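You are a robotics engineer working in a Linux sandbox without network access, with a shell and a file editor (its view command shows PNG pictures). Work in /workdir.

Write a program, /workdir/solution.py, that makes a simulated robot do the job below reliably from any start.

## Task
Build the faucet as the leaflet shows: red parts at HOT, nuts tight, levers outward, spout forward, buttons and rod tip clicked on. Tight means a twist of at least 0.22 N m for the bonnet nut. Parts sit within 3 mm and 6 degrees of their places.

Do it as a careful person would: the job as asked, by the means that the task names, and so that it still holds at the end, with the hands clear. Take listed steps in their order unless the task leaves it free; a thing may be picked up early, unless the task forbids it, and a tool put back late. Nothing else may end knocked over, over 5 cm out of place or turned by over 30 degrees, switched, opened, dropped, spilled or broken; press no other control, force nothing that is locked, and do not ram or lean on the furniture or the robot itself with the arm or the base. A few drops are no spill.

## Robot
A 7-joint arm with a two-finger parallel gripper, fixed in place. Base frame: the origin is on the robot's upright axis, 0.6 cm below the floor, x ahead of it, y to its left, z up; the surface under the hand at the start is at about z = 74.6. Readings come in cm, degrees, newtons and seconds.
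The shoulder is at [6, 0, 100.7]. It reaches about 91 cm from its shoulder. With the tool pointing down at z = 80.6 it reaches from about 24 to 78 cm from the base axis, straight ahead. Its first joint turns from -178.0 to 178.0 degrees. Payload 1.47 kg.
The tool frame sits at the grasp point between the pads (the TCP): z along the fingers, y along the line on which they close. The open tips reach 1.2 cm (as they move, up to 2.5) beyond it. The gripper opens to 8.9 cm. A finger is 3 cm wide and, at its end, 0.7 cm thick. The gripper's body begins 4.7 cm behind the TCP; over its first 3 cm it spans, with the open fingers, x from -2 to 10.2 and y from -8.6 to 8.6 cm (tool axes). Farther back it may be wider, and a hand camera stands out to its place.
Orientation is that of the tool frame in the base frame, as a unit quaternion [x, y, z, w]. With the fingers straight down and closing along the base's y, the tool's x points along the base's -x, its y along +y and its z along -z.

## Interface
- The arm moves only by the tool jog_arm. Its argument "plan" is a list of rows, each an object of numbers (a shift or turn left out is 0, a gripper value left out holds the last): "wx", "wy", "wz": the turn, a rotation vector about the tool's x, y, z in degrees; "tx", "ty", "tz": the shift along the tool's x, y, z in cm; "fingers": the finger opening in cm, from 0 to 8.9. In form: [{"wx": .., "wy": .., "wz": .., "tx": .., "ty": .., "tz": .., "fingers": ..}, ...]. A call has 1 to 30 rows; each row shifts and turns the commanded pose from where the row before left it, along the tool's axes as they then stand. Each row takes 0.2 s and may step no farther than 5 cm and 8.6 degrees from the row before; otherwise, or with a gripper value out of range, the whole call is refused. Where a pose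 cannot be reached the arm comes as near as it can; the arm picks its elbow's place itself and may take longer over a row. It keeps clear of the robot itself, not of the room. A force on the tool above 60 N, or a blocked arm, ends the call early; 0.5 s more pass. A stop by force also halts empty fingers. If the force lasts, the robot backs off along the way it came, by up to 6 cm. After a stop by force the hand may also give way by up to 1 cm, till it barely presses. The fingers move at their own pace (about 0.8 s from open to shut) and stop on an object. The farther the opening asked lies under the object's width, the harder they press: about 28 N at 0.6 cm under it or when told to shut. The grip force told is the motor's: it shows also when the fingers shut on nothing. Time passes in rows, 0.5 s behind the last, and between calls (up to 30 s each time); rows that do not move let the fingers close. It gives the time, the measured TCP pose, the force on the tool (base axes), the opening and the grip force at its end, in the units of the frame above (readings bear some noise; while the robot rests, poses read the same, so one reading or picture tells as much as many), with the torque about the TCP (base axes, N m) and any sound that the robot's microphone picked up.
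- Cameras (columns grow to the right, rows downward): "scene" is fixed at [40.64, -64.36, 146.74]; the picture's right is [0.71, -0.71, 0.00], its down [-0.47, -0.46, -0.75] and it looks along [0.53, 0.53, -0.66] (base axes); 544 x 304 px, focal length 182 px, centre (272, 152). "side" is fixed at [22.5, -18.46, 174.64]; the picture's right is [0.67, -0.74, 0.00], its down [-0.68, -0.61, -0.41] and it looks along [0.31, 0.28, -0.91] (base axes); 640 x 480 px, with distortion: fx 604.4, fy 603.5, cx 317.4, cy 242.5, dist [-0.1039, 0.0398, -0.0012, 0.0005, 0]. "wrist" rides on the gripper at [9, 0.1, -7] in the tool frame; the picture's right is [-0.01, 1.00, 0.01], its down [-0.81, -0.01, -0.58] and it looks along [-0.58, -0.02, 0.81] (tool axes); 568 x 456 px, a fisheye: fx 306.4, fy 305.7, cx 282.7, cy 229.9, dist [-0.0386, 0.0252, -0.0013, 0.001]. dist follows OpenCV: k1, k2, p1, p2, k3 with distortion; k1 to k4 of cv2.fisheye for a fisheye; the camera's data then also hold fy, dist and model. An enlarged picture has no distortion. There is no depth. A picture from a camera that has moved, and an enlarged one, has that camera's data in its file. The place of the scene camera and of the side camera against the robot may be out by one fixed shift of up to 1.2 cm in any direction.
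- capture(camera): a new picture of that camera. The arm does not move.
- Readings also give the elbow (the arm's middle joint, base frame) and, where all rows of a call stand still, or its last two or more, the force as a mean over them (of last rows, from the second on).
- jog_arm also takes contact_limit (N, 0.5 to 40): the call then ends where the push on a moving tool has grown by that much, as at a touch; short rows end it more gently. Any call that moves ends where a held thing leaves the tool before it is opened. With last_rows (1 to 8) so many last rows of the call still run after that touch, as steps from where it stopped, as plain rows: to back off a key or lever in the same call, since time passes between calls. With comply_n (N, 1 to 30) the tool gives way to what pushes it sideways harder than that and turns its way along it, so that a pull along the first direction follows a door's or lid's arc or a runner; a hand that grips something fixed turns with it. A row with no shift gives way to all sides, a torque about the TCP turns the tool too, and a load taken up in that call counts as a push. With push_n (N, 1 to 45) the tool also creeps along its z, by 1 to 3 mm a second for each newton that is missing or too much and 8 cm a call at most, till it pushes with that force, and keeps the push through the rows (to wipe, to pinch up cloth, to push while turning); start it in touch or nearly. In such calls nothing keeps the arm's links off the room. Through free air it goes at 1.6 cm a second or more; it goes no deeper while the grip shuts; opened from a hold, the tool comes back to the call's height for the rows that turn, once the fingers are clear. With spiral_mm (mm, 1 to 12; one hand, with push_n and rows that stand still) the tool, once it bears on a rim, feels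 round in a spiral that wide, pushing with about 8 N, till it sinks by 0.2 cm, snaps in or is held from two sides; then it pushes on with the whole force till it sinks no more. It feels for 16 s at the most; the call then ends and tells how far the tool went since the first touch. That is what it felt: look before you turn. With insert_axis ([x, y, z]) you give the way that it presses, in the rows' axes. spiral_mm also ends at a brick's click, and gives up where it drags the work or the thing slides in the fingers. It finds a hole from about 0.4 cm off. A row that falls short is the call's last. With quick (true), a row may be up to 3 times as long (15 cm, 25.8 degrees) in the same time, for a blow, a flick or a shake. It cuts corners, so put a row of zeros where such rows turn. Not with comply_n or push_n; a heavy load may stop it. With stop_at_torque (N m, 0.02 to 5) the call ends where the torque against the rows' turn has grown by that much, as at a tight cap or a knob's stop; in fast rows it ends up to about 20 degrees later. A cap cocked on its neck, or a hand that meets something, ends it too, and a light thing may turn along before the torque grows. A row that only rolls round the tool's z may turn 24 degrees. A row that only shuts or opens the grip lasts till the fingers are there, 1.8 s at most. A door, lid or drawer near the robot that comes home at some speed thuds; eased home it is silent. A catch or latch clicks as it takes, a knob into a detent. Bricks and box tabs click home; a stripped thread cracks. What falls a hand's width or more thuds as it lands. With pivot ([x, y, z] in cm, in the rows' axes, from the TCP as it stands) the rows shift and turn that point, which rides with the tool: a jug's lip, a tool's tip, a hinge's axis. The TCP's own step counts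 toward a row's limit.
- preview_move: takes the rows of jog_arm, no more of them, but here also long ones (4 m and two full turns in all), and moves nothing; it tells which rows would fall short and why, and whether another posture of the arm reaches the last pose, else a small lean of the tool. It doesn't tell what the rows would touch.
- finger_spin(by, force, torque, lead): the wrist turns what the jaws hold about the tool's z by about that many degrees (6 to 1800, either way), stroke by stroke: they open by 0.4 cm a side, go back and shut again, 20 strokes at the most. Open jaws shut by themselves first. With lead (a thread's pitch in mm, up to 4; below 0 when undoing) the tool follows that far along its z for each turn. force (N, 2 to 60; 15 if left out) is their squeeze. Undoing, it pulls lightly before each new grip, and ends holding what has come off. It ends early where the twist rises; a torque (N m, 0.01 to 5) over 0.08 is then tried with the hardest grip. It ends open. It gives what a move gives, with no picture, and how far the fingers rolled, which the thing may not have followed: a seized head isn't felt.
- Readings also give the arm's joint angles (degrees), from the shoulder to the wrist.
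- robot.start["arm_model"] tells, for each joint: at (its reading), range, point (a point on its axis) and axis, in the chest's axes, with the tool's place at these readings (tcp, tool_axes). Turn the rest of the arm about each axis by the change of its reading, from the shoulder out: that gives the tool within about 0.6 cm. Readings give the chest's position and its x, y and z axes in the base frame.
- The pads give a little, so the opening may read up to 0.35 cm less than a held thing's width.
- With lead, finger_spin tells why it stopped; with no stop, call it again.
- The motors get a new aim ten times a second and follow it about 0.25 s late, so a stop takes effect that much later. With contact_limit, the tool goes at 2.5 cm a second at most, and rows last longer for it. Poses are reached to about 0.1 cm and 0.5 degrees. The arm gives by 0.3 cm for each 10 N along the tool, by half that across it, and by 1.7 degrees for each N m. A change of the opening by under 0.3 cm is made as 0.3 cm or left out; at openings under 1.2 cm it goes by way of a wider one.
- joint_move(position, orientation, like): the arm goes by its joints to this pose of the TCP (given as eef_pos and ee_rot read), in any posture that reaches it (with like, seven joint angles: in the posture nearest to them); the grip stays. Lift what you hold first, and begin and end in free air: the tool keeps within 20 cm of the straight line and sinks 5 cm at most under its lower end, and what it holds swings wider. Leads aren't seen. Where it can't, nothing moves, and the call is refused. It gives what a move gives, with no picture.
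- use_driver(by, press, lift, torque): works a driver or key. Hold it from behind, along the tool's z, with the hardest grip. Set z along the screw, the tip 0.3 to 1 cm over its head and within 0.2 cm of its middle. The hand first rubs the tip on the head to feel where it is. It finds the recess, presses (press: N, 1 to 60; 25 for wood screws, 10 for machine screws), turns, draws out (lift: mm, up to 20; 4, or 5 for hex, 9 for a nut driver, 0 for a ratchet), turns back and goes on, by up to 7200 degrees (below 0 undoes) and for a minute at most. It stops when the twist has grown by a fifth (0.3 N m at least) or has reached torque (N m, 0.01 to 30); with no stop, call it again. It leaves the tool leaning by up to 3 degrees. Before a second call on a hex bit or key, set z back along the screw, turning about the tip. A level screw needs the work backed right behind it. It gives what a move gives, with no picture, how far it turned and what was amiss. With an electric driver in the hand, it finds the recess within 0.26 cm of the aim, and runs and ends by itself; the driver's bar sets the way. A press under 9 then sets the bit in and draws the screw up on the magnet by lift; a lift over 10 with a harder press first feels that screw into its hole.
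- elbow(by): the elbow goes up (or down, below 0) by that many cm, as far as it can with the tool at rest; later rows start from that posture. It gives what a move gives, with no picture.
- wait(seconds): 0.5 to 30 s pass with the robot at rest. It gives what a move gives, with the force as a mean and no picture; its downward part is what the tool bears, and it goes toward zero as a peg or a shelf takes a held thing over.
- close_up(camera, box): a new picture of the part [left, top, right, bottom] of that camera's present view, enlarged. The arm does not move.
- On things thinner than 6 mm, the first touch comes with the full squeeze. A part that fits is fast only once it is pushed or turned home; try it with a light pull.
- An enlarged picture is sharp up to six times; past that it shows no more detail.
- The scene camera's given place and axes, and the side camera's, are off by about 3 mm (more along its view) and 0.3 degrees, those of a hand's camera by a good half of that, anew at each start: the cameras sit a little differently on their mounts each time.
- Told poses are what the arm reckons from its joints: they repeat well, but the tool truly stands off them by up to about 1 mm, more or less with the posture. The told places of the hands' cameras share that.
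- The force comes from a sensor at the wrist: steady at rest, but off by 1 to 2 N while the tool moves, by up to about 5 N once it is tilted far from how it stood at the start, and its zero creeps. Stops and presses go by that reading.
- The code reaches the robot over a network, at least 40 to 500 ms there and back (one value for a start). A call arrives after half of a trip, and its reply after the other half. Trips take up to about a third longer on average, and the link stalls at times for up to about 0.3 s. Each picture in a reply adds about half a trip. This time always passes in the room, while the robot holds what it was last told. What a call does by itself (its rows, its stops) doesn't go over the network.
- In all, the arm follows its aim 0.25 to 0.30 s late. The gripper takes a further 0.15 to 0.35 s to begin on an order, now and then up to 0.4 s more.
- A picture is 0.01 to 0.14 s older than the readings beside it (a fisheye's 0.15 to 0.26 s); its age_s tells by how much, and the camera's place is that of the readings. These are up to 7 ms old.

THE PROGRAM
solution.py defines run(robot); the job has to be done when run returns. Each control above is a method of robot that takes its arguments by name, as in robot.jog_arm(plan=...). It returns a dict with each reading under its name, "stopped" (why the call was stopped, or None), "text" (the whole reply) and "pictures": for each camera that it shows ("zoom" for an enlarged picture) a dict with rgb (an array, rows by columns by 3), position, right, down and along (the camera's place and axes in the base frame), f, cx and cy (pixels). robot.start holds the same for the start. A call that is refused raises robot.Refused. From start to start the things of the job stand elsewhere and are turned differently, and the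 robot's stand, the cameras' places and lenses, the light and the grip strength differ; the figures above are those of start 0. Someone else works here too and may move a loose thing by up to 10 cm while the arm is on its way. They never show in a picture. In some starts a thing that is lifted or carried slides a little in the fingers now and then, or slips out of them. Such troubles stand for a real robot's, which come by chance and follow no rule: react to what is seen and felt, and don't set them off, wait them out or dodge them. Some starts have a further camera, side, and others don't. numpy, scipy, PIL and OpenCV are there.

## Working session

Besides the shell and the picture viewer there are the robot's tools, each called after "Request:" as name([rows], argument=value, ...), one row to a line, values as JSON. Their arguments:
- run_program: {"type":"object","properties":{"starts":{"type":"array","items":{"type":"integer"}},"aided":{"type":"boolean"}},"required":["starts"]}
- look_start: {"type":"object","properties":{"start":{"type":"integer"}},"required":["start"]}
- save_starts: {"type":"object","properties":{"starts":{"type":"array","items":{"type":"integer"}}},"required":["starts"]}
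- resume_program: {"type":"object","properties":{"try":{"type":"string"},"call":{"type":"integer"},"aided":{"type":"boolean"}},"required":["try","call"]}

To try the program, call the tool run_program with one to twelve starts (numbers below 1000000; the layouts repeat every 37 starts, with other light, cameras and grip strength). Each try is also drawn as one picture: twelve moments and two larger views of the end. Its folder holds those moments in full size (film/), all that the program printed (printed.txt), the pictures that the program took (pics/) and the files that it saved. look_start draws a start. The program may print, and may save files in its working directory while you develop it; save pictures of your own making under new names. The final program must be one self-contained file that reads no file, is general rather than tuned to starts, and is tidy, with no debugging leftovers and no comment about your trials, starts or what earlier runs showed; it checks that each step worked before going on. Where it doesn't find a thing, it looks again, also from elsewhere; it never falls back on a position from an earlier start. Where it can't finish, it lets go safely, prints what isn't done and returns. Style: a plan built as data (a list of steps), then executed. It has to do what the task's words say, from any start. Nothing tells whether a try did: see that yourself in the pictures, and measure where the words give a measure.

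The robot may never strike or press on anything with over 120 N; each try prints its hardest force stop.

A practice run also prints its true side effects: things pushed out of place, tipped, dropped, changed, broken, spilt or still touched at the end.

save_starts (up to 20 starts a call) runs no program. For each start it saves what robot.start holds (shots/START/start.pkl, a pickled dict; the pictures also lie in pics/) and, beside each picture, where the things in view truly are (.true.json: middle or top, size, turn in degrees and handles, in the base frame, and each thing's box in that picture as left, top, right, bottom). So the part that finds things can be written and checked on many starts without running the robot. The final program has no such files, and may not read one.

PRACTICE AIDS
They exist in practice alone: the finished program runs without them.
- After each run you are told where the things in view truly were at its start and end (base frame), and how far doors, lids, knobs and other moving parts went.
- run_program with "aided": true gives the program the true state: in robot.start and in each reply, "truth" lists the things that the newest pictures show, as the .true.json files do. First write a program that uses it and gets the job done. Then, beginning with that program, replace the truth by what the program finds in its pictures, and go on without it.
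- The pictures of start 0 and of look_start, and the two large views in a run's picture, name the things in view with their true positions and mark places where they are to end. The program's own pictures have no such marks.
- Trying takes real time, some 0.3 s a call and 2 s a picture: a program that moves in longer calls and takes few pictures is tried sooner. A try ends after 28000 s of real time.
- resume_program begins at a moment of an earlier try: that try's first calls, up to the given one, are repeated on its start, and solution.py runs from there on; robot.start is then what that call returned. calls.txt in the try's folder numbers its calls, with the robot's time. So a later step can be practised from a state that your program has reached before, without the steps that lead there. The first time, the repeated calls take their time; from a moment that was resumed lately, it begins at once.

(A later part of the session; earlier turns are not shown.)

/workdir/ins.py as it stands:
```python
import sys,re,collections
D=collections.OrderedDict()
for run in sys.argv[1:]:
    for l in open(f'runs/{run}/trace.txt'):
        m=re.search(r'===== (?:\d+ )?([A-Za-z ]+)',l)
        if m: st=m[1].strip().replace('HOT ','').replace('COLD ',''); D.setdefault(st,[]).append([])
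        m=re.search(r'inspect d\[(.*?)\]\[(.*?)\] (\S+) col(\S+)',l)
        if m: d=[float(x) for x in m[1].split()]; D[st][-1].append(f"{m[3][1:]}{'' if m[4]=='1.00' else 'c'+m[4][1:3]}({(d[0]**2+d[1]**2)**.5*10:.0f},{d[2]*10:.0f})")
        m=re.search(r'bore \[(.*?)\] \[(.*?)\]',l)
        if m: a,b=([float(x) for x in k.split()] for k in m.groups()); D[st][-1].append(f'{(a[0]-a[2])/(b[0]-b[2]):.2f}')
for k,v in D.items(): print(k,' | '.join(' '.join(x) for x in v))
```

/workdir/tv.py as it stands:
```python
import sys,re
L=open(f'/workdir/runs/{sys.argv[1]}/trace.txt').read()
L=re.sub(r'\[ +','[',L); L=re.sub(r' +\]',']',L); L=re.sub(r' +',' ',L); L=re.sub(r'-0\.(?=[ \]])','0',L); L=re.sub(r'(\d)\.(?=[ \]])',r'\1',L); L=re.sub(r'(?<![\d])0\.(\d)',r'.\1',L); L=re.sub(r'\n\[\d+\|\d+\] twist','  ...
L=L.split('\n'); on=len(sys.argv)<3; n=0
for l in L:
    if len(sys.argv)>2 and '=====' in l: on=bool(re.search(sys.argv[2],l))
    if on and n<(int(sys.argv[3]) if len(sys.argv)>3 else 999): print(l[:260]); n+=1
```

```bash
cd /workdir && sort -k2 -n /tmp/mem.txt | tail -n 1; cat > ev.sh <<'E'
#!/bin/bash
# events only
for r in "$@"; do echo "## $r"; python3 /workdir/tv.py $r | grep -E "take|PRINT|search|reseat|straighten|thud|left the|spiral|limit" | sed -E 's/; the commanded.*(one|o|ro) / /; s/\|[0-9]+\]/]/; s/ \[\]$//; s/ cost//; s/PRINT [^:]*:/P/' | cut -c1-120 | awk '{k=$0; sub(/^\[[0-9]+\] /,"",k); if(k!=p) print; p=k}'; done
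E
chmod +x ev.sh; ./ev.sh 022_start0 022_start3 022_start6; ./ev.sh 022_start5 | head -n 24; python3 ins.py 022_start3 022_start5
```

```text
12:38:10 2372 473348 python3.13 469336 python3.13 464624 python3.13
## 022_start0
[29] take cover plate sc.61 s0 @[-9.6 -2.5 -2.1] 2.5+3.0+.6 lean0 to[0 0 0]
[31] P TEST DROP
[36] take cover plate sc.59 s0 @[-13.6 -2.5 -2.1] .0+.4+3.4 lean0 to[0 0 0]
[45] take seat sc.65 s0 @[-17.3 8.1 -2.3] .0+.0+2.3 lean0 to[0 5 4]
[47] ! jog_arm thud [-.3 .1 -.1] w 3.48
[47] P TEST DROP
[52] take seat sc.59 s0 @[-5.9 -1.2 -2.3] 2.4+1.9+2.3 lean0 to[0 5 4]
[60] take seat sc.63 s0 @[-4 27.6 -2.3] .0+.0+2.3 lean0 to[0 -5 4]
[62] ! jog_arm thud [.6 -.1 .5] w 3.45
[62] P TEST DROP
[67] take seat sc.65 s0 @[2.8 19.1 -2.3] .0+.0+2.3 lean0 to[0 -5 4]
[76] take red cartridge sc.54 s0 @[1 -14 -.7] .0+.2+.2 lean0 to[0 5 3]
[86] take blue cartridge sc.52 s0 @[-17.8 -11.8 -.6] .0+.2+.2 lean0 to[0 -5 3]
[88] ! jog_arm thud [.4 -.2 .6] w 3.48
[88] P TEST DROP
[90] P the camera can't be brought there
[96] PRINT FAILED the hand can't be brought clear
## 022_start3
[29] take cover plate sc.56 s0 @[-13.2 -.1 -2.1] .0+.3+3.4 lean0 to[0 0 0]
[38] take seat sc.65 s0 @[-12 -14.1 -2.3] .0+.0+2.3 lean0 to[0 5 4]
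[40] ! jog_arm thud [-.2 0 0] w 3.43
[40] P TEST DROP
[45] take seat sc.62 s0 @[-9.7 -21.1 -2.3] .0+.4+2.3 lean0 to[0 5 4]
[53] take seat sc.61 s0 @[-12.5 -21.4 -2.3] .0+.0+2.3 lean0 to[0 -5 4]
[55] ! jog_arm thud [-.3 -.1 .1] w 3.47
[55] P TEST DROP
[60] take seat sc.64 s0 @[-14.8 -16.7 -2.3] .0+.0+2.3 lean0 to[0 -5 4]
[69] take red cartridge sc.51 s0 @[-3.7 -25.2 -.6] .0+.2+.2 lean0 to[0 5 3]
[71] ! jog_arm thud [-.2 .1 .1] w 3.47
[71] P TEST DROP
[76] take red cartridge sc.49 s2 @[-1 -19 -1.9] 7.9+1.1+2.3 lean90 to[0 5 3]
[86] take blue cartridge sc.51 s0 @[-.6 -11.7 -.6] .7+2.1+.2 lean0 to[0 -5 3]
[96] take nut sc.59 s0 @[-6.7 15.6 -2.2] .0+.0+.3 lean0 to[0 5 4]
[108] take nut sc.60 s0 @[-11.4 -25.7 -2.2] .0+.0+.4 lean0 to[0 -5 4]
[110] ! jog_arm thud [-.3 0 -.3] w 5.37
[110] P TEST DROP
[115] take nut sc.55 s2 @[-8.5 -23.4 -2.2] 9.4+5.4+2.3 lean120 to[-8 -37 -1]
[120] take nut sc.47 s1 @[-7.8 -36.2 -1.4] 2.2+.7+.8 lean45 to[0 -5 4]
[132] take rod sc.48 s0 @[10.3 -15.6 1.8] .0+.0+.0 lean0 to[3 0 0]
[134] ! jog_arm thud [0 0 -.2] w 2.58
[134] P TEST DROP
[139] P the fingers can't get at the rod
[144] take rod sc.41 s1 @[8.3 -7.4 -2.6] 5.8+4.5+.6 lean75 to[3 0 0]
[146] P the fingers missed the rod
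[155] take rod sc.44 s1 @[15.5 -13.3 1] 2.2+1.1+.0 lean45 to[3 0 0]
[157] P the fingers missed the rod
[164] take rod sc.40 s1 @[13.6 -22.7 -2.4] 5.8+5.9+.6 lean75 to[3 0 0]
[166] P the fingers missed the rod
[171] take rod sc.43 s1 @[8.4 -7.2 -2.7] 5.7+4.5+3.0 lean90 to[3 0 0]
[172] P the fingers met something on the way to the rod
[177] take rod sc.44 s1 @[8.4 -7.2 -2.6] 5.7+4.7+3.0 lean90 to[3 0 0]
[180] P it has slid too far in the fingers
[185] take rod sc.44 s1 @[-9.2 32.6 -2.5] 5.7+1.9+3.0 lean90 to[3 0 0]
[185] P the arm can't get there
[192] take rod sc.47 s1 @[-9.2 32.5 -2.4] 6.5+.0+.6 lean75 to[3 0 0]
[196] P the part slipped out of the fingers
[205] take rod tip sc.52 s0 @[0 23.8 -2.1] .0+.0+.3 lean0 to[3 0 6]
[217] take ring sc.56 s0 @[11.2 32.2 -2.6] .0+.0+3.9 lean0 to[0 0 3]
[219] ! jog_arm thud [-.2 0 -.4] w 5.2
[219] P TEST DROP
[224] take ring sc.57 s0 @[10.5 29.6 -2.6] .0+.0+3.9 lean0 to[0 0 3]
[234] take spout sc.29 s0 @[5.3 -27.9 -1.4] 1.3+1.2+5.1 lean90 to[0 0 3]
[237] P it has slid too far in the fingers
[242] take spout sc.38 s0 @[-.1 37.4 -1.7] 1.3+.1+5.1 lean90 to[0 0 3]
[248] straighten
[248] take spout sc.00 s0 @[-3.9 .4 8.7] .0+.0+.0 lean0 to[0 0 3]
[254] take handle sc.54 s0 @[15.8 .3 .2] .8+.8+.8 lean15 to[0 5 2]
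[256] ! jog_arm thud [.2 -.6 .3] w 6.32
[256] P TEST DROP
[261] take handle sc.52 s0 @[13.4 1.4 .2] .8+.8+.8 lean15 to[0 5 2]
[271] take handle sc.55 s0 @[9.9 20.4 .1] .8+.7+.9 lean15 to[0 -5 2]
[272] P the handle is no longer where it was
[277] take handle sc.51 s0 @[12.3 10.4 .2] .8+.8+.9 lean15 to[0 -5 2]
[283] straighten
[283] take handle sc.00 s0 @[.2 -7.6 5] .8+.9+.9 lean15 to[0 -5 2]
[289] take red button sc.56 s0 @[-13.7 22 -2.2] .0+.0+1.7 lean0 to[0 5 8]
[301] take blue button sc.58 s0 @[-16.9 -22.4 -2.2] .0+.0+1.7 lean0 to[0 -5 8]
[303] ! jog_arm thud, thud [.1 .1 -.2] w 3.88
[303] ! jog_arm thud [.2 -.1 -.4] w 3.88
[303] P TEST DROP
[305] P the camera can't be brought there
[311] PRINT FAILED the hand can't be brought clear
## 022_start6
[29] take cover plate sc.66 s0 @[-12.8 -5.4 -2.1] .0+.2+3.4 lean0 to[0 0 0]
[33] spiral left .44 at[-.06 -.01 .44] F[-5 1 15]
[40] take seat sc.64 s0 @[-10.8 23.6 -2.4] .0+.0+2.3 lean0 to[0 5 4]
[48] take seat sc.63 s0 @[-9.9 -22.1 -2.3] .0+.0+2.3 lean0 to[0 -5 4]
[57] take red cartridge sc.58 s0 @[14.4 -10.4 -.6] .0+.2+.2 lean0 to[0 5 3]
[59] ! jog_arm thud [.1 .2 .7] w 3.43
[59] P TEST DROP
[64] take red cartridge sc.54 s2 @[13.9 -11 -2] 5.7+1.4+.1 lean90 to[-7 -39 -2]
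[69] take red cartridge sc.54 s2 @[-8.7 -41.6 -2] 5.0+.8+.1 lean90 to[-9 20 -2]
[71] P the red cartridge has slipped
[76] take red cartridge sc.54 s2 @[-6.7 -41.8 -2] 10.1+3.8+2.2 lean135 to[-9 22 -1]
[81] take red cartridge sc.39 s2 @[-11.2 21.9 -2.1] 5.0+.0+.1 lean90 to[-7 -39 -2]
[86] take red cartridge sc.55 s1 @[-9.1 -40.3 -1.8] 8.6+1.5+1.1 lean75 to[0 5 3]
[96] take blue cartridge sc.56 s0 @[17.7 8.7 -.6] .8+.3+1.0 lean15 to[0 -5 3]
[106] take nut sc.61 s0 @[13.2 10.2 -2.2] .0+.0+.4 lean0 to[0 5 4]
[118] take nut sc.60 s0 @[-6 -27.3 -2.2] .0+.0+.4 lean0 to[0 -5 4]
[120] ! jog_arm thud [0 .4 .4] w 5.41
[120] P TEST DROP
[125] take nut sc.61 s0 @[-4.9 -25.2 -2.2] .0+.0+.4 lean0 to[0 -5 4]
[137] take rod sc.56 s0 @[16.6 -29.4 1.8] .8+.0+.4 lean15 to[3 0 0]
[139] ! jog_arm thud [.1 .4 .2] w 2.61
[139] P TEST DROP
[144] take rod sc.51 s1 @[13.5 -20.4 -2.5] 8.6+5.3+4.2 lean75 to[-7 -44 -3]
[145] P the fingers met something on the way to the rod
[150] take rod sc.48 s1 @[13.5 -20.4 -2.4] 5.8+1.0+4.4 lean75 to[3 0 0]
[152] ! jog_arm stopped in row 3: the force on the tool passed its limit at 60 N (the readings are from after the stop);
[152] P the arm was stopped (stopped in row 3: the force on the tool passed its limit at 60 N (the readings are from aft
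[157] take rod sc.47 s1 @[13.5 -20.4 -2.3] 5.8+1.0+4.4 lean75 to[3 0 0]
[159] P the part slipped out of the fingers
[164] P the fingers can't get at the rod
[214] PRINT FAILED the lift rod could not be fitted
## 022_start5
[29] take cover plate sc.53 s0 @[-15.7 10.5 -2.1] .0+.3+3.4 lean0 to[0 0 0]
[38] take seat sc.64 s0 @[10 7.6 -2.3] .0+.0+2.3 lean0 to[0 5 4]
[46] take seat sc.62 s0 @[-7.1 -16.3 -2.3] .0+.0+2.3 lean0 to[0 -5 4]
[55] take red cartridge sc.52 s0 @[11.9 2.1 -.7] .0+.2+.2 lean0 to[0 5 3]
[57] ! jog_arm thud [-.3 -.4 -.4] w 3.48
[57] P TEST DROP
[62] take red cartridge sc.38 s2 @[13.5 -16 -2] 5.0+.0+.1 lean90 to[-7 -44 -2]
[67] take red cartridge sc.53 s1 @[-8.5 -46.2 -1.7] 1.5+6.4+.9 lean15 to[0 5 3]
[77] take blue cartridge sc.52 s0 @[-20.5 -27.6 -.6] .0+.2+.2 lean0 to[0 -5 3]
[79] ! jog_arm thud [-.6 -.8 -.7] w 3.43
[79] P TEST DROP
[84] take blue cartridge sc.48 s2 @[-1.8 -15.6 -2] 5.7+2.5+.1 lean90 to[-7 -44 -2]
[89] take blue cartridge sc.46 s2 @[-9.8 -45.5 -2.2] 6.5+.8+2.8 lean105 to[-12 -31 -2]
[94] take blue cartridge sc.52 s1 @[-11.9 -33 -1.8] 1.5+6.1+.9 lean15 to[0 -5 3]
[104] take nut sc.61 s0 @[.9 14.1 -2.2] .0+.1+.3 lean0 to[0 5 4]
[106] P TEST DROP
[111] take nut sc.56 s2 @[5 13.5 -2.3] 9.4+9.2+2.3 lean120 to[-8 -44 -1]
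[116] take nut sc.45 s1 @[-8.6 -44.6 -1.3] 2.2+.5+.9 lean45 to[0 5 4]
[128] take nut sc.59 s0 @[-8.6 24.6 -2.2] .0+.0+.4 lean0 to[0 -5 4]
[130] ! jog_arm thud [-.6 -.2 -.6] w 5.28
[130] P TEST DROP
[135] take nut sc.55 s2 @[-6.3 19.2 -2.2] 9.4+5.2+2.3 lean120 to[-8 -44 -1]
[140] take nut sc.47 s1 @[-9 -43.8 -1.4] 2.2+.6+.9 lean45 to[0 -5 4]
cover plate .20(0,19) .20(0,19) .62(1,-0) | .20(0,21) .20(0,20) .61(1,0)
seat 0.85 0.02 | 0.73 0.03 | 0.73 0.10 | 0.69 0.08
cartridge .18c.0(2,-1) .21c.0(4,-1) .39c.9(0,0) | .16c.0(2,-1) .23c.0(7,-3) .40c.9(1,0) | .17c.0(2,-1) .21c.0(5,-1) .41c.9(1,-0) | .19c.0(2,-1) .22c.0(5,-0) .49c.8(1,0)
bonnet nut .22c.1(3,-2) .21c.0(3,8) .53(0,7) .55(0,-0) | .23c.1(3,-1) .30c.1(6,-2) .46(1,6) .52(0,0) | .23c.0(4,-2) .20c.1(3,7) .53(0,7) .52c.9(0,0) | .25c.0(3,-0) .27c.0(4,-1) .49(0,5) .60(0,-0)
lift rod .05(0,0) .05(0,0) .07(0,0) .07(0,0) .05(0,0) .05(0,0) .38(0,0) | .07(0,0) .07(0,0)
rod tip .16(2,6) .11(6,-2) .57(1,1) .60(0,1)
spout ring .13c.0(3,3) .13c.1(6,31) .54c.6(0,-0)
spout .12(3,1) .16(5,-2) .12(4,1) .17(5,-1) .42(1,-0) .42(1,-1)
handle .07(4,-3) .11(6,28) .42(1,0) | .07(4,31) .08(7,30) .51(1,0) .43(0,0)
button .26c.0(4,-2) .22c.0(6,-1) .66(1,1) .72(1,0) | .26c.0(4,-1) .28c.0(6,-2)
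```

```bash
cd /workdir && ls && wc -l dev/*.py && cat build.sh
```

```text
build.sh
dev
dv.py
ed.py
ev.sh
ins.py
mont.py
pics
py
res.py
runs
shots
solution.py
start0
tr.py
tv.py
   260 dev/a_geom.py
   109 dev/b_model.py
   289 dev/c_view.py
   257 dev/d_arm.py
   112 dev/e_find.py
   314 dev/f_bench.py
    89 dev/g_grasp.py
   599 dev/h_job.py
    66 dev/x0.py
   104 dev/x1.py
     8 dev/x2.py
    63 dev/x3.py
     1 dev/x5.py
    22 dev/x_survey.py
  2293 total
#!/bin/bash
cd /workdir; cat dev/[a-h]_*.py "$@" > solution.py
```

```bash
cd /workdir && cat dev/h_job.py
```

```text
# ---------------------------------------------------------------- handling the parts

class Handler:
    """Finds, takes, carries and sets down the loose parts."""

    CRUISE = 9.0

    def __init__(self, arm):
        self.arm = arm
        self.bench = self.held = self.grasp = None

    @property
    def in_hand(self):
        """The held thing's pose in the tool frame."""
        return inverse(self.grasp.frame)

    def surroundings(self, thing, kept=()):
        return Surroundings(self.arm.linkage, self.bench, thing, kept)

    def clearance(self):
        """A measure of how far a tool pose is too low to pass over the things on the table."""
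        disc = cv2.getStructuringElement(cv2.MORPH_ELLIPSE, (21, 21))
        roof = self.bench.level + np.maximum(cv2.dilate(self.bench.heights(), disc) + 2.5, self.CRUISE)
        points = np.vstack([lattice(*np.linspace(low, high, 3).T) for low, high in hand_boxes(6)])
        if self.held:
            points = np.vstack([points, moved(self.in_hand, self.held.kind.body.skin[::15])])

        def lack(tool):
            places = moved(tool, points)
            return max(0.0, (roof[self.bench.index(places)] - places[:, 2]).max())

        return lack

    def go(self, tool, opening=None):
        self.arm.travel(tool, self.clearance(), opening)

    def look_from(self, spot, points, margin, distance=27):
        """A picture of the points, taken from over a spot."""
        tool = self.arm.viewpoint(spot, distance)
        self.go(self.arm.linkage.raised(tool, self.clearance()(tool)), WIDEST)
        return self.arm.look(points, margin)

    def look_about(self, points, margin, count=2):
        """Pictures of the points from their two sides, and a third one from the robot's side."""
        middle = np.reshape(points, (-1, 3)).mean(0)
        outward = turn(self.arm.linkage.bearing(middle) * Z)
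        return [self.look_from(middle + moved(outward, offset), points, margin)
                for offset in ([0, 9, 0], [0, -9, 0], [-11, 0, 0])[:count]]

    def survey(self, offset=0.0):
        """Looks over the whole table."""
        arm, bench, views = self.arm, self.bench, []
        for column, y in enumerate(np.linspace(-47, 47, 6)):
            for x in (-15, 2, 19)[::1 if column % 2 else -1]:
                spot = moved(bench.faucet, [x, y + offset, -DECK])
                if arm.linkage.range_of(spot) < 95:
                    arm.travel(arm.viewpoint(spot, 40), hand_over(bench.level + 27), WIDEST)
                    views.append(arm.look(spot, 19))
        if bench.table is None:
            bench.chart(views)
        bench.update(views, bench.table & bench.around(arm.linkage.shoulder, 92))

    def search_near(self, spot):
        self.bench.update(self.look_about(spot, 14, 3), self.bench.around(spot, 17))

    def confirm(self, thing):
        """Has a close look at a loose thing and its neighbours. Gives it as it is seen now, or None."""
        spot, radius = thing.middle, thing.kind.body.radius + 6
        self.bench.update(self.look_about(spot, radius), self.bench.around(spot, radius))
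        return next((seen for seen in self.bench.all_of(thing.kind) if length(seen.middle - spot) < 1.2), None)

    def locate(self, kind, near):
        """A loose thing of a kind, just seen; it is looked for ever more widely."""
        bench = self.bench
        for search in range(6):
            for _ in range(3):
                known = min(bench.all_of(kind), key=lambda thing: length(thing.middle - near), default=None)
                seen = known and self.confirm(known)
                if seen:
                    return seen
            trace("note", "search", search, kind.name)
            if search == 2:
                bench.upset.add(kind)
                bench.doubted.clear()
            if search in (1, 3):
                self.survey(3.0 * search)
            elif search < 5:
                self.search_near(bench.last_seen.get(kind, near))
        raise Impasse(f"no {kind.name} was found")

    def sighted(self, thing):
        """The pose of a thing that lies before the fingers, from a new picture."""
        body = thing.kind.body
        view = self.arm.look(thing.skin, 0.8)
        screens = [(t.kind.body, t.frame) for t in self.bench.fixed + self.bench.loose
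                   if t is not thing and length(t.skin - thing.middle).min() < body.radius + 5]
        tilt, swivel = thing.play
        frame, share = refine([view], body, thing.frame, [0.15, 0.15, 0.01 + 0.05 * tilt, tilt, tilt, swivel],
                              0.2 + 0.1 * tilt, screens)
        hidden = len(view.outline(body, frame, screens)[0]) < 0.5 * len(view.outline(body, frame)[0])
        trace("sighted", thing, frame, share, hidden)
        if hidden:
            return thing.frame
        if share < 0.7 * thing.kind.least or body.apart(frame, thing.frame) > 0.5 + 0.3 * tilt:
            raise Setback(f"the {thing.kind.name} is no longer where it was")
        return frame

    def pick(self, thing, move):
        arm, grasp = self.arm, move.grasp
        thing.frame = move.start.frame
        self.bench.doubted.append(Thing(thing.kind, thing.frame))
        self.go(thing.frame @ grasp.frame @ shift(-4.5 * Z), move.start.opening)
        thing.frame = self.sighted(thing)
        if arm.feel(thing.frame @ grasp.frame):
            raise Setback(f"the fingers met something on the way to the {thing.kind.name}")
        arm.trim(thing.frame @ grasp.frame)
        thing.frame = self.sighted(thing)
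        arm.grip(0)
        if abs(arm.opening - grasp.width) > 0.25:
            raise Setback(f"the fingers missed the {thing.kind.name}")
        off_middle = (inverse(arm.tool) @ thing.frame @ grasp.frame @ shift(2 * Z))[1, 3]
        self.held, self.grasp = thing, grasp._replace(frame=inverse(thing.frame) @ arm.tool @ shift(off_middle * Y))
        self.bench.loose = [other for other in self.bench.loose if other is not thing]
        self.bench.doubted.pop()
        arm.move(shift(3 * Z) @ arm.aim, step=0.6)

    def check_hold(self):
        """Sees how the held thing now sits in the fingers. Tells whether it has slid."""
        body = self.held.kind.body
        if abs(self.arm.opening - self.grasp.width) > 0.3:
            raise Setback(f"the {self.held.kind.name} has slipped")
        view = self.arm.look(moved(self.arm.tool @ self.in_hand, body.skin), 1.0)
        pivot, swivel = 1.8 * Z, 0 if self.held.kind.lathed else 1

        def fitted(frame, spread):
            change, share = adjust(lambda x: [(view, body, view.tool @ nudged(frame, x, pivot), ())], spread, 0.15)
            return nudged(frame, change, pivot), share

        kept, share = fitted(self.in_hand, [0.1, 0.05, 0.02, 0.3, 1, swivel])
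        # One picture tells little of depth, so a slide downward is preferred to one aside.
        down, steps = unit(-view.tool[2, :3] * [1, 0, 1]), lattice(ticks(1.0, 0.1) + 0.4, ticks(0.6, 0.1))
        slides = steps @ [down, np.cross(Y, down)] @ view.tool[:3, :3].T
        tilts = [view.tool @ nudged(self.in_hand, np.r_[0, 0, 0, tilt * Y], pivot) for tilt in ticks(24, 3)]
        rough = best_fit([view], body, tilts, slides, 0.08, handicaps=np.abs(steps) @ [0.03, 0.3])
        slid, slid_share = fitted(inverse(view.tool) @ rough, [*(0.05 + 0.15 * np.abs(down)), 0.3, 3, swivel])
        trace("hold", self.in_hand, kept, share, slid, slid_share)
        has_slid = slid_share > share + 0.1
        self.grasp = self.grasp._replace(frame=inverse(slid if has_slid else kept))
        return has_slid

    def let_go(self, opening, idle):
        """Opens the fingers once no force is left on them, and draws back. Gives the thing."""
        arm, thing = self.arm, self.held
        arm.relax(idle)
        thing.frame, self.held = arm.tool @ self.in_hand, None
        arm.grip(opening)
        self.withdraw()
        return thing

    def withdraw(self):
        self.arm.move(self.arm.aim @ shift(-4.5 * Z), step=1.0)

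    def free_places(self, thing, up):
        """Poses for a thing, with this side up, on a clear spot of the table that is in easy reach."""
        bench = self.bench
        free = (bench.table & (bench.heights() <= 0) & ~bench.around(bench.faucet[:3, 3], 15)
                & (moved(inverse(bench.faucet), bench.cells)[..., 0] > -20))
        merit = (np.minimum(bench.depth_in(free), thing.kind.body.radius + 9) - 0.02 * length(bench.cells - thing.middle)
                 - 0.3 * np.maximum(np.abs(self.arm.linkage.range_of(bench.cells) - 50) - 8, 0))
        spot = bench.cells[np.unravel_index(merit.argmax(), merit.shape)]
        rest = thing.kind.rests(up)[0]
        return [shift(spot) @ turn(yaw * Z) @ rest for yaw in range(0, 360, 30)]

    def set_down(self, stance):
        arm, bench = self.arm, self.bench
        self.go(shift(2.5 * Z) @ stance.frame @ self.grasp.frame)
        self.check_hold()
        idle, tool = arm.force, stance.frame @ self.grasp.frame
        arm.feel(shift(0.6 * Z) @ tool)
        arm.sink(shift(-2.5 * Z) @ tool, 2.5 + self.held.kind.body.radius / 3, idle)
        if arm.force[2] - idle[2] < 2:
            bench.table &= ~bench.around(tool[:3, 3], 8)
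            raise Setback("there is no table under the part")
        if self.held.side >= len(self.held.kind.ups):
            bench.upset.add(self.held.kind)
        bench.loose.append(self.let_go(stance.opening, idle))

    def take(self, thing, move, kept=()):
        """Picks a thing up for a move, or else clears away a thing that is in the way. Tells which it did."""
        blockers = self.surroundings(thing, kept).blockers(move)
        trace("take", thing, move, blockers)
        if blockers:
            self.clear_away(blockers[0], (*kept, thing))
        else:
            self.pick(thing, move)
        return not blockers

    def clear_away(self, thing, kept=()):
        seen = self.confirm(thing)
        if seen:
            self.set_aside(seen, kept)

    def moves_aside(self, thing, kept, goals):
        """Moves that take a thing to a clear spot; the first ones lay it so that it can go on to the goals."""
        kind, surroundings = thing.kind, self.surroundings(thing, kept)
        starts = kind.alike(thing.frame)
        for side, up in enumerate(kind.sides if goals else ()):
            onward = [surroundings.best_move(kind.firm_grasps, [place], goals) for place in self.free_places(thing, up)]
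            onward = sorted(filter(None, onward), key=lambda move: move.cost)
            for rise in (0, 0.7, 1.4) if side >= len(kind.ups) else [0]:
                for move in onward:
                    yield surroundings.best_move(kind.grasps, starts, [shift(rise * Z) @ move.start.frame])
        yield surroundings.best_move(kind.grasps, starts, self.free_places(thing, kind.sides[thing.side]))

    def set_aside(self, thing, kept=(), goals=()):
        move = next(filter(None, self.moves_aside(thing, kept, goals)), None)
        if not move:
            self.bench.doubted.append(Thing(thing.kind, thing.frame))
            raise Setback(f"the fingers can't get at the {thing.kind.name}")
        if self.take(thing, move, kept):
            self.set_down(move.goal)

    def fetch(self, kind, place):
        """Takes a thing of a kind in a grasp that can bring it to a place. Gives the stance there."""
        goals, near = kind.alike(place), place[:3, 3]
        for _ in range(7):
            thing = self.locate(kind, near)
            move = self.surroundings(thing).best_move(kind.firm_grasps, kind.alike(thing.frame), goals)
            if not move:
                self.set_aside(thing, goals=goals)
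            elif self.take(thing, move):
                return move.goal
            near = thing.middle
        raise Setback(f"the {kind.name} can't be taken in a way that fits")

    def put_away(self):
        """Sets the held thing down on the table, however it sits in the fingers."""
        arm, thing = self.arm, self.held
        arm.slide(shift(3 * Z) @ arm.aim, 1.0)
        self.grasp = self.grasp._replace(width=arm.opening)
        thing.frame = arm.tool @ self.in_hand
        for up in thing.kind.sides:
            stance = self.surroundings(thing).best_stance(self.free_places(thing, up), self.grasp)
            if stance.cost < np.inf:
                break
        else:
            spot = self.free_places(thing, thing.kind.ups[0])[0][:3, 3]
            tool = pointing_down(spot, arm.linkage.bearing(spot))
            lowest = moved(tool, [*moved(self.in_hand, thing.kind.body.skin), fingertip(arm.opening) * Z])[:, 2].min()
            stance = Stance(0, shift((self.bench.level - lowest) * Z) @ tool @ self.in_hand, arm.opening + 1.6, [])
        self.set_down(stance)

    def recover(self):
        """Empties the hand and brings it to free air, then looks what has changed round it."""
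        arm, bench = self.arm, self.bench
        spot = np.r_[arm.tool[:2, 3], bench.level]
        for _ in range(4):
            try:
                if self.held and arm.opening > 0.35:
                    return self.put_away()
                if self.held:
                    bench.upset.add(self.held.kind)
                    bench.last_seen[self.held.kind] = spot
                self.held = None
                arm.grip(arm.opening + 0.6)
                arm.slide(arm.aim @ shift(-3 * Z), 1.0)
                return self.search_near(spot)
            except Setback as setback:
                print(f"while backing off: {setback}")
        raise Impasse("the hand can't be brought clear")

    def stand_clear(self):
        """Lowers whatever is still held till it bears, lets go, and lifts the hand away."""
        arm = self.arm
        if self.held and arm.opening > 0.35:
            arm.feel(shift((self.bench.level - arm.tool[2, 3]) * Z) @ arm.aim, 3.0)
            arm.grip(arm.opening + 1.0)
        self.held = None
        level = self.bench.level if self.bench else TABLE_ABOUT
        arm.move(arm.linkage.raised(arm.aim, hand_over(level + 30)(arm.aim)))


# ---------------------------------------------------------------- the job

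FIRM_PUSH = 48.0
SPIN_TORQUE, PROOF_TORQUE = 0.32, 0.26

# place: the fitted part's pose in the faucet's frame, with HOT at +y; entry: its height when it meets
# its host; release: the height at which it is let go; push: the force that the fingers put it on
# with; host: the kind that it is centred on, if not the posts; finish: what is done to it then.
Part = namedtuple("Part", "title kind place entry release push host finish", defaults=(None, None))
SIDES = [("HOT", "red", SPAN), ("COLD", "blue", -SPAN)]
PARTS = [
    Part("cover plate", "cover plate", shift([0, 0, 0]), 5.2, 0.0, 10),
    *[Part(f"{side} seat", "seat", shift([0, y, 1.2]), 4.2, 3.6, 6) for side, _, y in SIDES],
    *[Part(f"{side} cartridge", f"{colour} cartridge", shift([0, y, 2.6]), 4.2, 2.6, FIRM_PUSH)
      for side, colour, y in SIDES],
    *[Part(f"{side} bonnet nut", "nut", shift([0, y, 3.4]), 6.1, 4.0, 6, finish="tighten") for side, _, y in SIDES],
    Part("lift rod", "rod", shift([GUIDE, 0, 0]), 1.8, 0.0, 6),
    Part("rod tip", "rod tip", shift([GUIDE, 0, 6.2]), 7.2, 6.35, 6, "rod", "click"),
    Part("spout ring", "ring", shift([0, 0, 1.8]), 5.2, 3.4, 6),
    Part("spout", "spout", shift([0, 0, 2.7]), 5.2, 2.7, 12),
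    *[Part(f"{side} handle", "handle", shift([0, y, 1.9]) @ turn(np.sign(y) * 90 * Z), 5.0, 1.9, 14, "nut")
      for side, _, y in SIDES],
    *[Part(f"{side} button", f"{colour} button", shift([0, y, 7.5]), 8.2, 7.65, 8, "handle", "click")
      for side, colour, y in SIDES],
]


class Fitter(Handler):
    """Fits the parts to the faucet."""

    ROUNDS = 14

    def __init__(self, arm):
        super().__init__(arm)
        self.hot = None
        self.fitted, self.finished = {}, set()

    def look_over(self):
        faucet, self.hot = find_faucet(self.arm)
        self.bench = Bench(faucet)
        self.survey()

    def place_of(self, part, height=None):
        rise, mirror = 0 if height is None else height - part.place[2, 3], np.diag([1, self.hot, 1, 1])
        return shift(rise * Z) @ self.bench.faucet @ mirror @ part.place @ mirror

    def height_of(self, frame):
        return frame[2, 3] - self.bench.faucet[2, 3]

    def screens(self, thing):
        """The fitted things that may hide some of this one."""
        return [(t.kind.body, t.frame) for t in (self.bench.posts, *self.fitted.values()) if t is not thing]

    def leaning(self, views, rod, screens):
        """The pose of the rod, which leans a little in its guide, and how well it fits the views."""
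        upright = shift(rod.frame[:3, 3])
        frame = best_fit(views, ROD, [upright @ turn(lean) for lean in square(3, 1)], square(0, 1), 0.06, screens)
        lean, share = adjust(lambda x: [(view, ROD, frame @ turn(x), screens) for view in views], [1, 1, 0], 0.1)
        return frame @ turn(lean), share

    def mouth_offset(self, part):
        """How far from its nominal place the camera sees the spot where the held part has to go on."""
        mouth = self.place_of(part, part.entry)[:3, 3]
        hosts = [t for t in self.bench.fixed if t.kind.name == part.host] or [self.bench.posts]
        host = min(hosts, key=lambda thing: length(thing.middle - mouth))
        held = self.held.kind.body
        view = self.arm.look(host.skin[length(host.skin - mouth) < held.radius + 3], 0.7)
        screens = self.screens(host) + [(held, view.tool @ self.in_hand)]
        if host.kind.body is ROD:
            frame, share = self.leaning([view], host, screens)
        else:
            frame, share = refine([view], host.kind.body, host.frame, [0.08, 0.08, 0.01, 0, 0, 0], 0.15, screens)
        trace("host", host, frame, share)
        frame = frame if share > 0.25 else host.frame
        spot = (mouth[2] - frame[2, 3]) * Z if part.host else moved(inverse(host.frame), mouth)
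        return (moved(frame, spot) - mouth) * [1, 1, 0]

    def insert(self, part, stance):
        """Puts the held part on or in its host and lets go of it."""
        arm = self.arm

        def tool_for(height, offset):
            return shift(offset + (height - part.release) * Z) @ stance.frame @ self.grasp.frame

        def left():
            return self.height_of(arm.tool @ self.in_hand) - part.release

        past_rod = -0.8 * self.bench.faucet[:3, 0] if part.kind in ("ring", "spout") else np.zeros(3)
        drops = part.release > part.place[2, 3] + 1
        hover = part.entry + (4.0 if part.kind in ("nut", "handle") else 2.0)
        self.go(tool_for(hover, past_rod))
        for push in np.minimum(part.push * np.array([1, 1.5, 3]), FIRM_PUSH):
            if self.check_hold() and self.surroundings(self.held).stance(stance.frame, self.grasp).cost == np.inf:
                raise Setback("it has slid too far in the fingers")
            offset = self.mouth_offset(part)
            idle, goal = arm.force, tool_for(part.release - (0 if drops else 0.6), offset)
            if not arm.feel(tool_for(part.entry + 0.35, offset + past_rod)):
                arm.feel(tool_for(part.entry + 0.3, offset))
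                arm.trim(tool_for(part.entry + 0.3, offset))
            arm.sink(tool_for(part.entry - 0.5, offset), 7, idle)
            if left() < part.entry - part.release - 0.15:
                arm.sink(goal, push, idle)
            trace("sunk", self, left(), idle)
            if 0.25 < left() < hover - part.release - 1:
                arm.relax(idle)
                arm.call("jog_arm", plan=[{}] * 3, push_n=8, spiral_mm=4, insert_axis=(-arm.tool[2, :3]).tolist())
                if length((arm.tool - goal)[:2, 3]) < 0.6:
                    goal[:2, 3] = arm.tool[:2, 3]
                    arm.sink(goal, push, idle)
                trace("spiral", self, left(), idle)
            if left() <= 0.25:
                return self.record(part, self.let_go(stance.opening, idle))
            arm.relax(idle)
            arm.move(shift((hover - part.release - left()) * Z) @ arm.aim, step=0.6)
            arm.move(tool_for(hover, past_rod))
        raise Setback("it does not go on")

    def inspect(self, part):
        """The part as it is seen at its place on the faucet, straight or cocked, or None."""
        thing = Thing(KINDS[part.kind], self.place_of(part))
        kind, place = thing.kind, thing.frame
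        if kind.body is SEAT:
            view = self.look_from(thing.middle, thing.skin, 2.0, 22)
            bore, rim = (view.sample(view.smooth, moved(place, hoop(*at))).mean(0) for at in ((0.4, 1.4), (1.05, 3)))
            trace("note", "bore", bore, rim)
            return thing if bore[0] - bore[2] < 0.3 * (rim[0] - rim[2]) else None
        views = self.look_about(thing.skin, 2.0)
        screens, swivel = self.screens(self.fitted.get(part.title)), 0 if kind.lathed or kind.body is PLATE else 5
        rises = np.arange(-0.1, min(part.entry - part.place[2, 3], 3.2), 0.15)
        for tilt, aside, least in ((0, 0.3, 1.2), (15, 0.6, 1.5)):
            if kind.body is ROD:
                thing.frame, share = self.leaning(views, thing, screens)
            else:
                frames = [place @ turn(lean) @ turn(yaw * Z) for lean in square(tilt, 5) for yaw in ticks(3 * swivel, 5)]
                frame = best_fit(views, kind.body, frames, lattice(*[ticks(aside, 0.15)] * 2, rises), 0.1, screens)
                spread = [0.15, 0.15, 0.2, 0.3 + tilt / 5, 0.3 + tilt / 5, swivel]
                thing.frame, share = refine(views, kind.body, frame, spread, 0.15, screens)
            colour = colour_match(views, kind.marks, thing.frame, square(0, 1))[0]
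            trace("inspect", self, part, thing, share, colour)
            if share * colour ** 0.5 > least * kind.least:
                return thing
        return None

    def reach_for(self, thing, grasps, starts, goals):
        """The best move with a thing on the faucet; loose parts that are in its way are cleared away."""
        for _ in range(3):
            move = self.surroundings(thing).best_move(grasps, starts, goals)
            if not move:
                break
            blockers = move.start.blockers + move.goal.blockers
            if not blockers:
                return move
            self.clear_away(blockers[0])
        raise Setback("the fingers can't get at it")

    def close_in(self, tool, opening):
        """Brings the open fingers round a thing on the faucet. Gives the force in free air."""
        self.go(tool @ shift(-4.5 * Z), opening)
        idle = self.arm.rest()
        if self.arm.feel(tool):
            raise Setback("the fingers met something on the way to it")
        self.arm.trim(tool)
        return idle

    def tighten(self, part, nut):
        """Screws a nut down till it resists with more than the twist asked for."""
        arm = self.arm
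        frames = nut.kind.alike(self.place_of(part, self.height_of(nut.frame)))
        move = self.reach_for(nut, pinches(0.9 * Z, 0.5, 3.36, leans=[0], offsets=[0]), frames, frames)
        idle = self.close_in(move.start.frame @ move.grasp.frame, 4.2)
        for _ in range(3):
            reply = arm.call("finger_spin", by=1800, force=25, torque=SPIN_TORQUE, lead=2)
            trace("spin", self, reply)
            arm.rest()
            no_twist, twist = arm.state["torque"][2], 0.0
            arm.grip(0)
            arm.relax(idle)
            first = arm.aim
            for _ in range(12):
                if twist < PROOF_TORQUE:
                    arm.move(arm.aim @ turn(0.45 * Z))
                    twist = arm.state["torque"][2] - no_twist
                    trace("twist", twist)
            arm.grip(4.2)
            arm.move(first)
            if twist >= PROOF_TORQUE:
                self.finished.add(part.title)
                break
        self.withdraw()

    def click(self, part, thing):
        """Presses a part home with the shut fingertips."""
        arm = self.arm
        top = thing.kind.body.skin[:, 2].max()
        frames = thing.kind.alike(shift(moved(thing.frame, top * Z) - top * Z))
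        move = self.reach_for(thing, pinches((top + 0.6) * Z, 0, 0, leans=[0], offsets=[0]), frames, frames)
        tool = move.start.frame @ move.grasp.frame
        self.go(tool, 0)
        idle = arm.rest()
        arm.sink(shift((part.place[2, 3] - self.height_of(thing.frame) - 2) * Z) @ tool, FIRM_PUSH, idle)
        trace("pressed", self, idle)
        arm.relax(idle)
        self.withdraw()

    def straighten(self, part, thing):
        """Takes hold of a fitted part, and turns or tilts it on its post till it stands as it should."""
        arm, kind = self.arm, thing.kind
        goal = self.place_of(part, self.height_of(thing.frame))
        start = pose(goal[:3, :3], thing.frame[:3, 3]) if kind.lathed else pose(thing.frame[:3, :3], goal[:3, 3])
        grasps = [grasp._replace(frame=spin @ grasp.frame) for grasp in kind.grasps for spin in kind.alike(np.eye(4))]
        move = self.reach_for(thing, grasps, [start], [goal])
        trace("take", thing, move, [])
        idle = self.close_in(start @ move.grasp.frame, move.start.opening)
        arm.grip(0)
        for frame in line_of_poses(start, goal, 0.3, 4):
            arm.move(frame @ move.grasp.frame, step=0.3)
        arm.trim(goal @ move.grasp.frame)
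        arm.relax(idle)
        arm.grip(move.goal.opening)
        self.withdraw()

    def reseat(self, part, thing):
        """Lifts off a part that has not gone home, and puts it on anew."""
        kind = thing.kind
        move = self.reach_for(thing, kind.firm_grasps, kind.alike(thing.frame),
                              kind.alike(self.place_of(part, part.release)))
        trace("take", thing, move, [])
        self.pick(thing, move)
        self.record(part, None)
        self.insert(part, move.goal)

    def remedy(self, part, thing, strictness):
        """What a part that is seen on the faucet still needs, or None."""
        error = inverse(self.place_of(part)) @ thing.frame
        if angle_between(error[:3, 2], Z) > 5 and part.title not in self.finished:
            return self.reseat
        if part.finish and (part.title not in self.finished or error[2, 3] > 0.3):
            return getattr(self, part.finish)
        if error[2, 3] > 0.3 and part.title not in self.finished:
            return self.reseat
        turned = 0 if thing.kind.lathed else abs(heading(error[:3, 0])) / 6
        aside = length(error[:2, 3]) / 0.3 if part.host == "rod" else 0
        return self.straighten if max(turned, aside) * strictness > 1 else None

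    def record(self, part, thing):
        """Notes what, if anything, is at a part's place."""
        old = self.fitted.pop(part.title, None)
        self.bench.fixed = [other for other in self.bench.fixed if other is not old]
        if thing:
            self.fitted[part.title] = thing
            self.bench.fixed.append(thing)
            self.bench.loose = [other for other in self.bench.loose if not thing.matches(other)]

    def make_room(self, part):
        """Clears away the loose parts that would be hard to get at under this one."""
        kind = KINDS[part.kind]
        overhang = cKDTree(Thing(kind, self.place_of(part)).skin[:, :2])
        for thing in list(self.bench.loose):
            under = overhang.query(thing.skin[:, :2])[0].min() < 1.5
            if under and thing.kind.grasps and thing.kind is not kind and thing in self.bench.loose:
                self.clear_away(thing)

    def fit(self, part):
        """Works on a part till it is seen and felt to be as it should."""
        brought, strictness = part.title in self.fitted, 1.8
        for attempt in range(self.ROUNDS):
            clicks = self.arm.clicks
            try:
                if attempt == 0:
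                    self.make_room(part)
                thing = self.inspect(part) if brought else None
                self.record(part, thing)
                if not thing:
                    self.finished.discard(part.title)
                    stance = self.fetch(KINDS[part.kind], self.place_of(part, part.release))
                    brought = True
                    self.insert(part, stance)
                elif remedy := self.remedy(part, thing, strictness):
                    trace("note", remedy.__name__)
                    strictness = max(1.1, strictness - 0.25 * (remedy == self.straighten))
                    remedy(part, thing)
                else:
                    thing.frame[2, 3] = self.place_of(part)[2, 3]
                    return self.finished.add(part.title)
            except Setback as setback:
                print(f"{part.title}: {setback}")
                self.recover()
            if part.finish == "click" and self.arm.clicks > clicks:
                self.finished.add(part.title)
        raise Impasse(f"the {part.title} could not be fitted")


# ---------------------------------------------------------------- the plan

Step = namedtuple("Step", "title action arguments")

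PLAN = [
    Step("find the faucet and its parts", Fitter.look_over, ()),
    *[Step(f"fit the {part.title}", Fitter.fit, (part,)) for part in PARTS],
    *[Step(f"check that the {part.title} still stands right", Fitter.fit, (part,))
      for part in PARTS if part.kind in ("rod tip", "spout", "handle")],
]


def run(robot):
    fitter, to_do = Fitter(Arm(robot)), list(PLAN)
    try:
        while to_do:
            to_do[0].action(fitter, *to_do[0].arguments)
            to_do.pop(0)
    except (Setback, Impasse) as trouble:
        print(f"Stopped: {trouble}.")
    try:
        fitter.stand_clear()
    except Setback as setback:
        print(f"The hand may not be clear: {setback}.")
    print(f"Not done: {'; '.join(step.title for step in to_do)}." if to_do else "The faucet is built.")
```

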